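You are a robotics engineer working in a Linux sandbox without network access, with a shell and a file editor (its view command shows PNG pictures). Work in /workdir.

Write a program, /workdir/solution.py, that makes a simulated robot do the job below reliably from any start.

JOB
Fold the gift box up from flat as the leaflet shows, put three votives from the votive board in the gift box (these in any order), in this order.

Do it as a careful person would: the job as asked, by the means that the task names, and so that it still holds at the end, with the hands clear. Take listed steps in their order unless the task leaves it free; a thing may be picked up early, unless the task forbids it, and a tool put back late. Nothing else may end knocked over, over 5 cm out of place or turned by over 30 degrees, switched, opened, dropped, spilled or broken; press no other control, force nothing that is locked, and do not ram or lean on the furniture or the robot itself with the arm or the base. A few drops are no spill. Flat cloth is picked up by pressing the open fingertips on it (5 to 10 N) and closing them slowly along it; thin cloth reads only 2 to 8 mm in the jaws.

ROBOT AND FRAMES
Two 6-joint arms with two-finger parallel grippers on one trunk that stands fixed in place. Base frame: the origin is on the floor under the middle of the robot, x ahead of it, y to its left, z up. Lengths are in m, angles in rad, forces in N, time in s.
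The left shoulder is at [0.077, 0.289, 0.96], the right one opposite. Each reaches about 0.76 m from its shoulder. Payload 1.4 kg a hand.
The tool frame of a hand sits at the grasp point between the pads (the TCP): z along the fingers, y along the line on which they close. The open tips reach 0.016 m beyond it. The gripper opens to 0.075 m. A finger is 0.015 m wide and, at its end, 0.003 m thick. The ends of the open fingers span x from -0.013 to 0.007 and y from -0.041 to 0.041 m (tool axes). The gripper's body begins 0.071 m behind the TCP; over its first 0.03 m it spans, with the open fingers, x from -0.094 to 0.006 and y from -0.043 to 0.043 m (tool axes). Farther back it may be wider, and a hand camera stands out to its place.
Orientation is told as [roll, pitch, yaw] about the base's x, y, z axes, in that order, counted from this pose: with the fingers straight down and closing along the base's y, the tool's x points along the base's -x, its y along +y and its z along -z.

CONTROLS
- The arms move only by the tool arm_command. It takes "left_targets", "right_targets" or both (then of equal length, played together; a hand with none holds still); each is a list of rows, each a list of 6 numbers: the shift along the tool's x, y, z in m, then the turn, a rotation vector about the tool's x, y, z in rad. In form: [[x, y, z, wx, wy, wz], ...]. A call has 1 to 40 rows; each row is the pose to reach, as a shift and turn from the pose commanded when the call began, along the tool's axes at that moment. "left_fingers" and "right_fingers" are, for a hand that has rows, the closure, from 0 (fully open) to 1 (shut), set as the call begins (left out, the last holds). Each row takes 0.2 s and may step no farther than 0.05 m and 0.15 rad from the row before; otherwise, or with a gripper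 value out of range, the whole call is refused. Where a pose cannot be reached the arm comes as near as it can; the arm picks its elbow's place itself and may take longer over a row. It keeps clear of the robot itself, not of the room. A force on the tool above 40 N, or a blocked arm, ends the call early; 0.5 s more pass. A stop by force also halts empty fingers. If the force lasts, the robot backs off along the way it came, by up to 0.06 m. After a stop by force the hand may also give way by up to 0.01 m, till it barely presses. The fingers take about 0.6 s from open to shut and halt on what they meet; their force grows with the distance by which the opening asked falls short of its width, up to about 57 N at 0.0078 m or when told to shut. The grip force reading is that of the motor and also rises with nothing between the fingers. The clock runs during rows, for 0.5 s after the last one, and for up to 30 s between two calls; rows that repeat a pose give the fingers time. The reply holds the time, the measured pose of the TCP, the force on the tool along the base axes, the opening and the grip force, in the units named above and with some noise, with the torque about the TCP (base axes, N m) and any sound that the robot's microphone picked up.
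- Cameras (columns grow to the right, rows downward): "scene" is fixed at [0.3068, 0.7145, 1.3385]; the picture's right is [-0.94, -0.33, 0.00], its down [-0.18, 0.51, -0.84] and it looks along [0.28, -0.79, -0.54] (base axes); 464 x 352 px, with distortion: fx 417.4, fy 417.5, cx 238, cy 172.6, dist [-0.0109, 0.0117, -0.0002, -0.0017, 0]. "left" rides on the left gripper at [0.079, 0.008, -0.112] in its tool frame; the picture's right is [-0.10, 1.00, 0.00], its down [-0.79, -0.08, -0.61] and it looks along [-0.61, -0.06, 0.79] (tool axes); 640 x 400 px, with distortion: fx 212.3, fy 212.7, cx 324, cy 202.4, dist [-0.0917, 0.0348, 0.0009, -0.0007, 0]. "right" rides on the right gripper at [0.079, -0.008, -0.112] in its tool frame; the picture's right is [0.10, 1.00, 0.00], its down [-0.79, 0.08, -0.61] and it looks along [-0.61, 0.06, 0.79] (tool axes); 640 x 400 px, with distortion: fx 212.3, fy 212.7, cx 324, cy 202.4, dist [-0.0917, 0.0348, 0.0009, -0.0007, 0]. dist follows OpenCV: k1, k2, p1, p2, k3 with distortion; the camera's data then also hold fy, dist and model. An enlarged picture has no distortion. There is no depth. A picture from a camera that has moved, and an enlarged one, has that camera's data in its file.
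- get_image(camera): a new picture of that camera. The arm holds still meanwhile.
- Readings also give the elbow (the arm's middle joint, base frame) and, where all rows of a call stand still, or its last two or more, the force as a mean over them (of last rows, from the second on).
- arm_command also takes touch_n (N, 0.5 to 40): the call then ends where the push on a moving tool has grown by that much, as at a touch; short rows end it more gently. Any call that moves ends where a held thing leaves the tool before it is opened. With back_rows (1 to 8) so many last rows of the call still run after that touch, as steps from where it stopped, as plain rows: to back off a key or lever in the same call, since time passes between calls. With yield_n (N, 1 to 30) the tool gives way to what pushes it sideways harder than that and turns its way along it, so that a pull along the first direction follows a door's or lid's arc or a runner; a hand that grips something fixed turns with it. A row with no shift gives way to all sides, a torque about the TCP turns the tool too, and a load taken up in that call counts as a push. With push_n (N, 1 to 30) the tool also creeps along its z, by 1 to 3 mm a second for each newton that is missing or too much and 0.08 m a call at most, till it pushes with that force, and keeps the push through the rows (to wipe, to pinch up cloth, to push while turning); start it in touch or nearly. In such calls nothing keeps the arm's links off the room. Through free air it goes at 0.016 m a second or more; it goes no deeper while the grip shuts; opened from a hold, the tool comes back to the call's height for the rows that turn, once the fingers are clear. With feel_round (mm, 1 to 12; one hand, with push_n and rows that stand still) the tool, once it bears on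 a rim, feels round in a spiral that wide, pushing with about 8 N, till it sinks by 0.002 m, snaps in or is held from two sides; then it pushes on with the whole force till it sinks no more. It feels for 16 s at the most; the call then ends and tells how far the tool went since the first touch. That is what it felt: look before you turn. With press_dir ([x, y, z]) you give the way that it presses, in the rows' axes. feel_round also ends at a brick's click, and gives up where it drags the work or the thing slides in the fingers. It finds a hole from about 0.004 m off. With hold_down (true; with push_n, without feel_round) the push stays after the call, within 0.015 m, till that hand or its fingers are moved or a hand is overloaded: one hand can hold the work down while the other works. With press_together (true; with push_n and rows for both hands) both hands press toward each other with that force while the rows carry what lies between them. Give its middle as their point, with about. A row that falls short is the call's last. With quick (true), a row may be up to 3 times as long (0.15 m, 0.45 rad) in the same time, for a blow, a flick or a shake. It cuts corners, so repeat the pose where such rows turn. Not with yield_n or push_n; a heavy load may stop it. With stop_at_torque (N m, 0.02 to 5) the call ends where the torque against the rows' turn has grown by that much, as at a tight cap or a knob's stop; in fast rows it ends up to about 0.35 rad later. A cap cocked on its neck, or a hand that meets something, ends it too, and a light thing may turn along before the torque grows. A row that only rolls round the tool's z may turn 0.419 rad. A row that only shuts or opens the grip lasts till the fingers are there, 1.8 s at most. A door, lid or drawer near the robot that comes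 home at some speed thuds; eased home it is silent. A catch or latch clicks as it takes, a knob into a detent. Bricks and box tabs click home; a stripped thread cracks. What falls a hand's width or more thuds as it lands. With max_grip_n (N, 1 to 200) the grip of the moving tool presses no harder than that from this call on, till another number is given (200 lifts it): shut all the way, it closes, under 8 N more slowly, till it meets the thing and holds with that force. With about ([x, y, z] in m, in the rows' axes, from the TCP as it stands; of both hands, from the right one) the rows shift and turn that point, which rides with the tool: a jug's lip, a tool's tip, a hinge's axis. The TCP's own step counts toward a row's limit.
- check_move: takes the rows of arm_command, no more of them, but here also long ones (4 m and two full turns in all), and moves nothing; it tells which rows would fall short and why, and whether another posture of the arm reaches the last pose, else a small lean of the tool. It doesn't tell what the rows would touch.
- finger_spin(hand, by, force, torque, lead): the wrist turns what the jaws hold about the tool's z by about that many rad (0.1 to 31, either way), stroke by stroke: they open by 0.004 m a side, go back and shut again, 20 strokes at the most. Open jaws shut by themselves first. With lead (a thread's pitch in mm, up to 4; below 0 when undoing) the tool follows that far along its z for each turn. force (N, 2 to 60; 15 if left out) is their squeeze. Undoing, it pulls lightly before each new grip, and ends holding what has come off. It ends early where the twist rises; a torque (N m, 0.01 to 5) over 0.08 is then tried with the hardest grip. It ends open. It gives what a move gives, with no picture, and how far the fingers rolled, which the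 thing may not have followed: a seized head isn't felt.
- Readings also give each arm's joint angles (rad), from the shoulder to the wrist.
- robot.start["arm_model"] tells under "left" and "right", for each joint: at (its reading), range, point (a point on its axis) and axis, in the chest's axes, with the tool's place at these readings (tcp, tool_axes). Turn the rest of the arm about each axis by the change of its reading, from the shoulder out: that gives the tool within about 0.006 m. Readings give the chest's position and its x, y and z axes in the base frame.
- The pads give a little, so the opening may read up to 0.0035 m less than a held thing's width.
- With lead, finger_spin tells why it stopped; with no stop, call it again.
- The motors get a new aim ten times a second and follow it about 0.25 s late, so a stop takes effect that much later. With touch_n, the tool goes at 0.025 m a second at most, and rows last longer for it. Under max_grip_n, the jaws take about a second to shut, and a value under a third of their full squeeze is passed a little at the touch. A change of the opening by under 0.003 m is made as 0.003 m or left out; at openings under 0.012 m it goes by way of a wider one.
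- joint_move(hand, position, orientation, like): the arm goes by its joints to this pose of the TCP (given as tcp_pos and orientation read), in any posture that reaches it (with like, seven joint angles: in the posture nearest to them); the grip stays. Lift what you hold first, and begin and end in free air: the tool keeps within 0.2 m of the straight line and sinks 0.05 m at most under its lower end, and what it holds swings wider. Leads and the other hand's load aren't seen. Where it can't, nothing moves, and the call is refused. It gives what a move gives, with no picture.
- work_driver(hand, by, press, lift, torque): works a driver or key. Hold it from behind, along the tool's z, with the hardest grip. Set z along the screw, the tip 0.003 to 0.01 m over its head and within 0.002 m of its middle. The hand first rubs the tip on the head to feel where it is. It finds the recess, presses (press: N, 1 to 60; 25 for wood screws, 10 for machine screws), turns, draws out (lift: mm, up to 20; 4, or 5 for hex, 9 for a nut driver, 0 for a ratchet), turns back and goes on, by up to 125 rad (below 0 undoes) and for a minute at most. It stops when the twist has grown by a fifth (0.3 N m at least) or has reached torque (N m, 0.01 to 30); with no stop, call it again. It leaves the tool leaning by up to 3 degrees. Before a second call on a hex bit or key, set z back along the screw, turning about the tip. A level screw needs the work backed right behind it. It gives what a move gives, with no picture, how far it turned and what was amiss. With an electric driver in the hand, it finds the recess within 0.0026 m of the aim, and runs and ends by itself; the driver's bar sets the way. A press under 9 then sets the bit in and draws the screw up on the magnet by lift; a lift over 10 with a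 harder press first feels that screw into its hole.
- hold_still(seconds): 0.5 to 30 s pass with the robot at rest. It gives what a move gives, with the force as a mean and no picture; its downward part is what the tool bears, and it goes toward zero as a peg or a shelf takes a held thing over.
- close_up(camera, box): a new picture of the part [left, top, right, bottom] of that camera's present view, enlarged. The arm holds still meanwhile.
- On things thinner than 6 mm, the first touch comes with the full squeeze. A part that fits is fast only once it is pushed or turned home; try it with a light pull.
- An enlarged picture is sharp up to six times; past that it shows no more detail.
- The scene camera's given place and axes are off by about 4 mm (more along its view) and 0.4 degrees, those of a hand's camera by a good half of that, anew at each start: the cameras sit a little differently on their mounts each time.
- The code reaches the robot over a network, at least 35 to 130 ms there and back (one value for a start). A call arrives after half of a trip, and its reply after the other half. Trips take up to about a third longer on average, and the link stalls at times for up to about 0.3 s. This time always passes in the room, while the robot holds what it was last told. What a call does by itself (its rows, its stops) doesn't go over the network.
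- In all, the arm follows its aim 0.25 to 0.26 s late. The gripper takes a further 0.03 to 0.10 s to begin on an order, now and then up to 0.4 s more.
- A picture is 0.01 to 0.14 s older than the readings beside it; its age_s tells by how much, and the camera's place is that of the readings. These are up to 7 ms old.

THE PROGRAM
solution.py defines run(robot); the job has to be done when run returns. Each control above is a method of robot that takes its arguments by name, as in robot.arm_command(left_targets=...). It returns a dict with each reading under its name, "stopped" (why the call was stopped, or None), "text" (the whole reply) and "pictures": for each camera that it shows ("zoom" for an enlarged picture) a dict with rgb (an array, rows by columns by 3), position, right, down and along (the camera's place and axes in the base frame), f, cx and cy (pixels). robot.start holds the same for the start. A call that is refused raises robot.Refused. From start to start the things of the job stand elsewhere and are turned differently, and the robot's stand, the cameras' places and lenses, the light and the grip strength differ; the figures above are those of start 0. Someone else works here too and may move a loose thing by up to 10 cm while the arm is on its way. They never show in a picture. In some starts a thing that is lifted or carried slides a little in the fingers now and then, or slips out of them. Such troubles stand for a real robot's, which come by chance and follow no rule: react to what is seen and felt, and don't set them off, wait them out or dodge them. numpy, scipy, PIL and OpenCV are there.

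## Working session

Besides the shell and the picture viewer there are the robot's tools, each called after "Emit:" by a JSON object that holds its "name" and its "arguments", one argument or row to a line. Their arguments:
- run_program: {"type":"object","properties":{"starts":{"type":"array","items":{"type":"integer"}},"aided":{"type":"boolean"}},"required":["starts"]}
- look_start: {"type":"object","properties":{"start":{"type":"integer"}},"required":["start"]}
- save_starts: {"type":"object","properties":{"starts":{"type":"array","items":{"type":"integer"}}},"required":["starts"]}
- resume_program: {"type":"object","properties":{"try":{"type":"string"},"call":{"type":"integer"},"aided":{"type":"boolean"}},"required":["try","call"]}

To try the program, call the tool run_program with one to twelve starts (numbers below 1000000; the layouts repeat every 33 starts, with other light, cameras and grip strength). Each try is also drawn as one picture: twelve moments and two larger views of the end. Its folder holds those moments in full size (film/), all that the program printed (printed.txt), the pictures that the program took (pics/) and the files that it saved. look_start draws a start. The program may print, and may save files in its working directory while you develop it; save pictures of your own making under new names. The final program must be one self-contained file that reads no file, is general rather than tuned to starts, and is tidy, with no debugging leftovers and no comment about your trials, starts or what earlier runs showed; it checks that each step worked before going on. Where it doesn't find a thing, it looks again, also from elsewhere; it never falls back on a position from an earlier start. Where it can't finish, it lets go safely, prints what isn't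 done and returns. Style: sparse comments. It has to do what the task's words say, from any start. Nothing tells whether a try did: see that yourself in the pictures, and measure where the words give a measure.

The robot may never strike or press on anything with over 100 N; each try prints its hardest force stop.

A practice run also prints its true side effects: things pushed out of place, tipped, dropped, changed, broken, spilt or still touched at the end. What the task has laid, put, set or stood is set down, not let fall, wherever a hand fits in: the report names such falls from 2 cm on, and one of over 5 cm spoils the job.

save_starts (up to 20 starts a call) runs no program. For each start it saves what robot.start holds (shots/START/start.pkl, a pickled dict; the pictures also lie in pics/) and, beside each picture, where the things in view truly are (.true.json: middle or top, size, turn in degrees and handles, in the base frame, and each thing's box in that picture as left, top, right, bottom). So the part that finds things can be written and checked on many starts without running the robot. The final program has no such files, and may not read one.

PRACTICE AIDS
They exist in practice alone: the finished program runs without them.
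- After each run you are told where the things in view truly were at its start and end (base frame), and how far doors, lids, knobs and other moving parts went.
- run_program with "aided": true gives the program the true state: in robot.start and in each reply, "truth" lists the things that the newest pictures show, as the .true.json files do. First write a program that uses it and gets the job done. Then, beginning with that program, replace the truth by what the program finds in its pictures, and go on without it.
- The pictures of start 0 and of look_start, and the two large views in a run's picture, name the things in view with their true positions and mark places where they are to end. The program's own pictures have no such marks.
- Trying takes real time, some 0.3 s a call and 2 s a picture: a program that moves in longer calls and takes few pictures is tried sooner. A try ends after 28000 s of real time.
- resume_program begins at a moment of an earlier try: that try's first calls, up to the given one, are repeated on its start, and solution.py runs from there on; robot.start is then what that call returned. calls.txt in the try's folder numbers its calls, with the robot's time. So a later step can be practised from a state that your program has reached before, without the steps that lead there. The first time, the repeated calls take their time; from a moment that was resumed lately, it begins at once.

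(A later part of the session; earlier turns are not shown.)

```bash
cd /workdir && ls && cat mk.sh last.sh && wc -l src/*.py && cat src/base.py src/box.py
```

```text
__pycache__
body.py
body2.py
bodyBF.pkl
cal.py
cal2.py
cal3.py
cal4.py
caldata.pkl
fr.py
last.sh
lay2.py
layout.py
mk.sh
montage.py
old
pics
reach.py
runs
shots
solution.py
src
start0
tipcal.py
tools.py
v
vt.py
vt1.py
#!/bin/bash
cd /workdir; cat src/base.py src/box.py src/arm.py $(ls src/job*.py) src/dev.py src/$1.py > solution.py; python3 -m py_compile solution.py
#!/bin/bash
# last.sh [pattern] [cols] [scale] [n]   pattern: fit | zoom | left | right | none
cd /workdir; d=$(ls -d runs/* | tail -1); echo $d; cat $d/log.txt; tail -5 $d/printed.txt
if [ "$1" = fit ]; then fs=$(ls $d/fit_*.png 2>/dev/null | tail -${4:-16}); else fs=$(ls $d/pics/*${1:-zoom}.png 2>/dev/null | tail -${4:-16}); fi
[ -n "$fs" ] && python3 montage.py v/a.png ${2:-4} ${3:-0.8} $fs; true
  199 src/arm.py
  120 src/base.py
  252 src/box.py
   77 src/dev.py
   30 src/e15.py
   28 src/e16.py
   22 src/e17.py
   22 src/e18.py
    3 src/e19.py
   19 src/e20.py
    5 src/e21.py
   21 src/e22.py
   32 src/e23.py
    8 src/e24.py
   14 src/e25.py
   17 src/e26.py
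   20 src/e27.py
   35 src/e28.py
   76 src/flat.py
  233 src/job.py
 1233 total
import numpy as np
import cv2
from scipy.spatial.transform import Rotation as Rot

DOWN = np.diag([-1.0, 1.0, -1.0])
SIDES = ("left", "right")


def unit(v):
    v = np.asarray(v, float)
    return v / np.linalg.norm(v)


def pose(R=np.eye(3), p=(0, 0, 0)):
    T = np.eye(4)
    T[:3, :3] = R
    T[:3, 3] = p
    return T


def inv(T):
    return pose(T[:3, :3].T, -T[:3, :3].T @ T[:3, 3])


def rot(v):
    return cv2.Rodrigues(np.asarray(v, float).reshape(3, 1))[0]


def rotvec(R):
    return Rot.from_matrix(R).as_rotvec()


def apply(T, pts):
    return np.asarray(pts, float) @ T[:3, :3].T + T[:3, 3]


def rpy(r, p, y):
    return Rot.from_euler("xyz", [r, p, y]).as_matrix() @ DOWN


def between(A, B, s):
    R = A[:3, :3] @ rot(s * rotvec(A[:3, :3].T @ B[:3, :3]))
    return pose(R, A[:3, 3] + s * (B[:3, 3] - A[:3, 3]))


class Cam:
    def __init__(self, pic):
        self.rgb = np.ascontiguousarray(pic["rgb"])
        R = np.array([pic["right"], pic["down"], pic["along"]], float).T
        u, _, vt = np.linalg.svd(R)
        self.T = pose(u @ vt, pic["position"])
        self.f = np.array([pic["f"], pic.get("fy", pic["f"])])
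        self.c = np.array([pic["cx"], pic["cy"]])
        self.dist = np.array(pic.get("dist", np.zeros(5)), float)
        self.h, self.w = self.rgb.shape[:2]

    def pixels(self, q):
        z = np.maximum(q[..., 2], 1e-4)
        x, y = q[..., 0] / z, q[..., 1] / z
        k1, k2, p1, p2, k3 = self.dist
        r2 = np.minimum(x * x + y * y, 6.0)
        g = 1 + r2 * (k1 + r2 * (k2 + r2 * k3))
        xd = x * g + 2 * p1 * x * y + p2 * (r2 + 2 * x * x)
        yd = y * g + p1 * (r2 + 2 * y * y) + 2 * p2 * x * y
        return np.stack([xd, yd], -1) * self.f + self.c

    def project(self, pts, T=None):
        return self.pixels(apply(inv(self.T if T is None else T), pts))

    def rays(self, px):
        K = np.array([[self.f[0], 0, self.c[0]], [0, self.f[1], self.c[1]], [0, 0, 1]])
        px = np.asarray(px, float).reshape(-1, 1, 2)
        stop = (cv2.TERM_CRITERIA_COUNT, 30, 0)
        n = cv2.undistortPointsIter(px, K, self.dist, None, None, stop).reshape(-1, 2)
        return np.c_[n, np.ones(len(n))]

    def on_level(self, px, z, T=None):
        T = self.T if T is None else T
        d = self.rays(px) @ T[:3, :3].T
        return T[:3, 3] + d * ((z - T[2, 3]) / d[:, 2])[:, None]


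class Chain:
    """Forward and inverse kinematics of one arm from the given joint model."""

    def __init__(self, model, chest):
        keep = [i for i, a in enumerate(model["axis"]) if np.linalg.norm(a) > 0.5]
        self.keep = keep
        self.at = np.array(model["at"])[keep]
        self.range = np.array(model["range"])[keep]
        self.axis = np.array([unit(model["axis"][i]) for i in keep])
        self.point = np.array(model["point"])[keep] + chest
        u, _, vt = np.linalg.svd(np.array(model["tool_axes"]).T)
        self.tool = pose(u @ vt, np.array(model["tcp"]) + chest)

    def forward(self, q):
        T = np.eye(4)
        axes, points = [], []
        for a, p, d in zip(self.axis, self.point, q - self.at):
            axes.append(T[:3, :3] @ a)
            points.append(apply(T, p))
            R = rot(a * d)
            T = T @ pose(R, p - R @ p)
        return T @ self.tool, np.array(axes), np.array(points)

    def solve(self, goal, q, margin=0.03, weight=0.05):
        """Nearest joints to q for the pose, and the miss; at a limit the turn gives way first."""
        low, high = self.range[:, 0] + margin, self.range[:, 1] - margin
        q = np.clip(q, low, high)
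        for _ in range(40):
            T, axes, points = self.forward(q)
            e = np.r_[goal[:3, 3] - T[:3, 3], weight * rotvec(goal[:3, :3] @ T[:3, :3].T)]
            J = np.c_[np.cross(axes, T[:3, 3] - points), weight * axes].T
            for _ in range(2):
                dq = np.linalg.solve(J.T @ J + (1e-6 + 0.02 * e @ e + 0.002 * np.linalg.norm(e)) * np.eye(6), J.T @ e)
                J = J * ~((q <= low) & (dq < 0) | (q >= high) & (dq > 0))
            if np.linalg.norm(e) < 2e-5 or np.abs(dq).max() < 1e-4:
                break
            q = np.clip(q + dq / max(1, np.abs(dq).max() / 0.4), low, high)
        return q, np.linalg.norm(e)


HALF = 0.0014


def blank():
    """The panels as {name: (parent, hinge point, hinge axis, outline)}, drawn flat in the box frame."""
    def strip(u0, v0, u1, v1):
        return [(u0, -v0), (u1, -v1), (u1, v1), (u0, v0)]

    parts = {"base": (None, (0, 0), (1, 0), strip(-103.1, 56.5, 103.1, 56.5))}
    ear = np.array([(99.8, 59.5), (151.7, 59.5), (151.7, 92), (128, 106.2), (99.8, 107.4)])
    for s in (-1, 1):
        parts["wall", s] = ("base", (0, s * 56.5), (s, 0), np.add(strip(-99.8, 26.45, 99.8, 26.45), (0, s * 82.95)))
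        for e in (-1, 1):
            parts["ear", s, e] = (("wall", s), (e * 99.8, 0), (0, -e), ear * (e, s))
    for e in (-1, 1):
        parts["outer", e] = ("base", (e * 103.1, 0), (0, -e), strip(e * 103.1, 57.9, e * 156.2, 57.9))
        parts["top", e] = (("outer", e), (e * 156.2, 0), (0, -e), strip(e * 156.2, 54.2, e * 163.1, 54.2))
        parts["inner", e] = (("top", e), (e * 163.1, 0), (0, -e), strip(e * 163.1, 54.2, e * 212.8, 51))
    return {k: (parent, np.r_[np.divide(at, 1000), HALF], np.r_[axis, 0.0],
                np.c_[np.divide(outline, 1000), np.full(len(outline), HALF)])
            for k, (parent, at, axis, outline) in parts.items()}


PANELS = blank()
NAMES = list(PANELS)
CREASE = {k: 3 + i for i, k in enumerate(NAMES) if i}
PLACE = [0, 1, 3]
OFFSET = {"left": slice(16, 22), "right": slice(28, 34)}
MOUNT = {"left": slice(22, 28), "right": slice(34, 40)}
PLAY = slice(40, 46)
APEXES = np.array([(0.005, -0.0395, 0.016), (0.005, 0.0395, 0.016)])


def rim_points(step=0.005):
    """Points along all panel edges: panel index, place, direction, outward normal."""
    rows = []
    for i, (name, (_, _, _, outline)) in enumerate(PANELS.items()):
        for a, b in zip(outline, np.roll(outline, -1, 0)):
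            length, d = np.linalg.norm(b - a), unit(b - a)
            n = np.cross(d, (0, 0, 1))
            n *= np.sign(n @ (a - outline.mean(0)))
            for s in np.linspace(0.004, length - 0.004, int(length / step) - 1) if length > 0.012 else []:
                p = a + d * s
                if abs(p[0]) < 0.21 or not 0.017 < abs(p[1]) < 0.043:
                    rows.append(np.r_[i, p, d, n])
    rows = np.array(rows)
    return rows[:, 0].astype(int), rows[:, 1:4], rows[:, 4:7], rows[:, 7:]


RIM = rim_points()
PRISMS = [np.vstack([o + (0, 0, HALF), o - (0, 0, HALF)]) for _, _, _, o in PANELS.values()]
CARRIES = np.eye(len(NAMES), dtype=bool)
for _i, _name in enumerate(NAMES[1:], 1):
    CARRIES[:, _i] |= CARRIES[:, NAMES.index(PANELS[_name][0])]


def box_frame(x):
    return pose(rot((0, 0, x[3])), x[:3])


def panel_frames(x):
    frames = {"base": box_frame(x)}
    for name in NAMES[1:]:
        parent, at, axis, _ = PANELS[name]
        R = rot(axis * x[CREASE[name]])
        frames[name] = frames[parent] @ pose(R, at - R @ at)
    return np.array(list(frames.values()))


def sample(img, px):
    px = px.astype(np.float32)
    return cv2.remap(img, px[..., 0], px[..., 1], cv2.INTER_LINEAR, borderMode=cv2.BORDER_REPLICATE)


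class View:
    """A hand camera's picture, with the joints at which it was taken."""
    SIZE, FOCAL, MIDDLE = (500, 760), 210.0, np.array([380.0, 250.0])

    def __init__(self, cam, arm):
        self.cam, self.arm, self.q = cam, arm, arm.q.copy()
        a = cv2.GaussianBlur(cam.rgb.astype(np.float32), (0, 0), 0.7)
        self.light = a.mean(2)
        self.tint = 0.6 * a[..., 1] + 0.4 * a[..., 2] - a[..., 0]
        self.teal = (self.tint > 0.3 * a[..., 1] + 4) & (a[..., 1] > 0.75 * a[..., 2])
        bright = self.light > 0.42 * np.percentile(self.light, 85)
        vote = np.where(self.teal, 1.0, -1.0 * bright).astype(np.float32)
        grid = (np.dstack(np.mgrid[:self.SIZE[0], :self.SIZE[1]][::-1]) - self.MIDDLE) / self.FOCAL
        px = cam.pixels(np.dstack([grid, np.ones(self.SIZE)])).astype(np.float32)
        self.vote = cv2.remap(vote, px[..., 0], px[..., 1], cv2.INTER_LINEAR)

    def place(self, x):
        side = self.arm.side
        T, axes, points = self.arm.chain.forward(self.q + x[OFFSET[side]] + x[PLAY])
        m = x[MOUNT[side]]
        return T @ self.arm.camera @ pose(rot(m[3:]), m[:3]), axes, points

    def fingertips(self):
        """Pixels of the open fingers' tips."""
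        green, found = self.cam.rgb[..., 1].astype(np.float32), []
        grid = np.dstack(np.mgrid[-10:16:0.25, -12:12:0.25][::-1])
        for px in self.cam.pixels(apply(inv(self.arm.camera), APEXES)):
            patch = sample(green, px + grid)
            dark = patch < (np.percentile(patch[-12:], 15) + np.percentile(patch[:12], 30)) / 2
            labels = cv2.connectedComponents(dark.astype(np.uint8))[1]
            finger = labels == np.bincount(labels[-1], dark[-1]).argmax()
            top = finger.any(1).argmax()
            found.append(px + (grid[top:top + 4][finger[top:top + 4]][:, 0].mean(), grid[top, 0, 1]))
        return np.array(found)

    def plain(self, q):
        return np.clip(q[..., :2] / np.maximum(q[..., 2:], 0.005) * self.FOCAL + self.MIDDLE, -2e4, 2e4)

    def draw(self, frames):
        mask = np.zeros(self.SIZE, np.uint8)
        for T, prism in zip(frames, PRISMS):
            hull = cv2.convexHull(np.round(self.plain(apply(T, prism)) * 8).astype(np.int32))
            cv2.fillConvexPoly(mask, hull, 1, shift=3)
        return mask

    def overlap(self, x, to_camera):
        mask = self.draw(to_camera @ panel_frames(x))
        return cv2.mean(self.vote, mask)[0] * cv2.countNonZero(mask)

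    def edges(self, x, reach):
        """Where the box's outline shows within reach pixels of the model's: panel, flat point, normal, pixel."""
        frames = inv(self.place(x)[0]) @ panel_frames(x)
        panel, p, d, n = RIM
        R, cam = frames[panel, :3, :3], self.cam
        q = np.einsum("nij,nj->ni", R, p) + frames[panel, :3, 3]
        across = np.cross(q, np.einsum("nij,nj->ni", R, d))
        across *= np.sign(np.einsum("ni,nij,nj->n", across, R, n))[:, None] / np.linalg.norm(across, axis=1)[:, None]
        face = np.sign((across * R[:, :, 2]).sum(1))[:, None] * HALF
        p, q = p + face * (0, 0, 1), q + face * R[:, :, 2]
        beyond = np.round(self.plain(q + across * q[:, 2:] * 2.5 / self.FOCAL)).astype(int)
        beyond = np.clip(beyond, 0, np.array(self.SIZE[::-1]) - 1)
        px = cam.pixels(q)
        keep = (self.draw(frames)[beyond[:, 1], beyond[:, 0]] == 0) & (q[:, 2] > 0.04)
        keep &= (np.abs(q[:, :2]) < 1.9 * q[:, 2:]).all(1) & (px > 4).all(1) & (px < (cam.w - 5, cam.h - 5)).all(1)
        if not keep.any():
            return panel[keep], p[keep], px[keep], px[keep]
        along = cam.pixels(q + np.einsum("nij,nj->ni", R, d) * 5e-4) - px
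        normal = along[:, ::-1] * (1, -1) / (np.linalg.norm(along, axis=1)[:, None] + 1e-9)
        normal *= np.sign((normal * (cam.pixels(q + across * 5e-4) - px)).sum(1))[:, None]
        panel, p, px, normal = panel[keep], p[keep], px[keep], normal[keep]
        s = np.arange(-reach - 4, reach + 4.01, 0.5)
        line = px[:, None] + s[None, :, None] * normal[:, None]
        tint, light = sample(self.tint, line), sample(self.light, line)
        drop = tint[:, :-4] - tint[:, 4:]
        i, k = np.arange(len(px)), drop[:, 6:-6].argmax(1) + 6
        a, b, c = drop[i, k - 1], drop[i, k], drop[i, k + 1]
        hit = px + normal * (s[k + 2] + 0.5 * np.clip(0.5 * (a - c) / np.minimum(a - 2 * b + c, -1e-6), -1, 1))[:, None]
        inside, outside = tint[i, k - 6], tint[i, k + 10]
        ok = (b > 8) & (inside > 12) & (outside < 0.15 * inside) & (light[i, k + 10] > 1.1 * light[i, k - 6] + 8)
        ok &= (hit > 4).all(1) & (hit < (cam.w - 5, cam.h - 5)).all(1)
        return panel[ok], p[ok], normal[ok], hit[ok]

    def misfit(self, x, panel, p, normal, hit):
        """Pixel distances of the matched edge points and their derivatives by the state."""
        C, axes, points = self.place(x)
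        frames = panel_frames(x)
        w = np.einsum("nij,nj->ni", frames[panel, :3, :3], p) + frames[panel, :3, 3]
        q = apply(inv(C), w)
        px = self.cam.pixels(q)
        slope = np.stack([((self.cam.pixels(q + e) - px) * normal).sum(1) for e in np.eye(3) * 1e-5], 1) / 1e-5
        g = slope @ C[:3, :3].T
        turn = lambda axis, at: (np.cross(axis, w - at) * g).sum(1)
        J = np.zeros((len(w), len(x)))
        J[:, :3], J[:, 3] = g, turn((0, 0, 1), x[:3])
        for i, name in enumerate(NAMES[1:], 1):
            _, at, axis, _ = PANELS[name]
            J[:, CREASE[name]] = turn(frames[i, :3, :3] @ axis, apply(frames[i], at)) * CARRIES[i, panel]
        side = self.arm.side
        J[:, OFFSET[side]] = J[:, PLAY] = -np.stack([turn(a, at) for a, at in zip(axes, points)], 1)
        J[:, MOUNT[side]] = -np.c_[slope, np.cross(q, slope)]
        return ((px - hit) * normal).sum(1), J


class Belief:
    """Gaussian estimate of the box's place and creases and of both arms' joint offsets and camera mounts."""

    def __init__(self):
        arm = np.r_[np.full(6, 0.03), 0.002, 0.002, 0.003, np.full(3, 0.005)]
        self.x = np.zeros(46)
        self.cov = np.diag(np.r_[0.1, 0.1, 0.01, 1.0, np.full(12, 0.003), arm, arm, np.full(6, 0.003)] ** 2)

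    @property
    def frame(self):
        return box_frame(self.x)

    def angle(self, *name):
        return np.degrees(self.x[CREASE[name]])

    def forget(self, index, sigma):
        index = np.arange(len(self.x))[index]
        self.cov[index, :] = self.cov[:, index] = 0
        self.cov[index, index] = np.square(sigma)

    def expect(self, name, degrees, spread):
        self.x[CREASE[name]] = np.radians(degrees)
        self.forget([CREASE[name]], np.radians(spread))

    def sight_fingers(self, views):
        """Ties a camera's mount to its hand by where the fingertips show."""
        view = views[0]
        seen, index = np.median([v.fingertips() for v in views], 0).ravel(), MOUNT[view.arm.side]

        def expected(m):
            return view.cam.pixels(apply(inv(view.arm.camera @ pose(rot(m[3:]), m[:3])), APEXES)).ravel()

        miss, J = seen - expected(self.x[index]), np.zeros((4, len(self.x)))
        J[:, index] = np.array([expected(self.x[index] + d) - expected(self.x[index]) for d in np.eye(6) * 1e-5]).T / 1e-5
        if np.abs(miss).max() < 11:
            gain = self.cov @ J.T @ np.linalg.inv(J @ self.cov @ J.T + 0.2 * np.eye(4))
            self.x, self.cov = self.x + gain @ miss, self.cov - gain @ J @ self.cov

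    def climb(self, view, x, index, steps, rounds=4):
        """Pattern search for the state whose silhouette covers the most teal."""
        to_camera = inv(view.place(x)[0])
        best, steps = view.overlap(x, to_camera), np.array(steps, float)
        for _ in range(rounds):
            for _ in range(12):
                before = best
                for i, step in zip(index, steps):
                    for sign in (1, -1):
                        y = x.copy()
                        y[i] += sign * step
                        score = view.overlap(y, to_camera)
                        if score > best + 2:
                            x, best = y, score
                            break
                if best == before:
                    break
            steps /= 2
        return x, best

    def refine(self, view, x, reaches):
        """Edge fit from x. Returns the state, its covariance and the number of edge points that agree."""
        info = np.linalg.inv(self.cov)
        H, r = info, np.zeros(0)
        for reach in reaches:
            match = view.edges(x, reach)
            if len(match[0]) < 12:
                return x, self.cov, 0
            scale = max(0.6, reach / 6)
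            for _ in range(3):
                r, J = view.misfit(x, *match)
                weight = 1 / (1 + (r / scale) ** 2) / (2 * scale) ** 2
                H = info + J.T @ (J * weight[:, None])
                x = x - np.linalg.solve(H, info @ (x - self.x) + J.T @ (weight * r))
        return x, np.linalg.inv(H), int((np.abs(r) < 1).sum())
```

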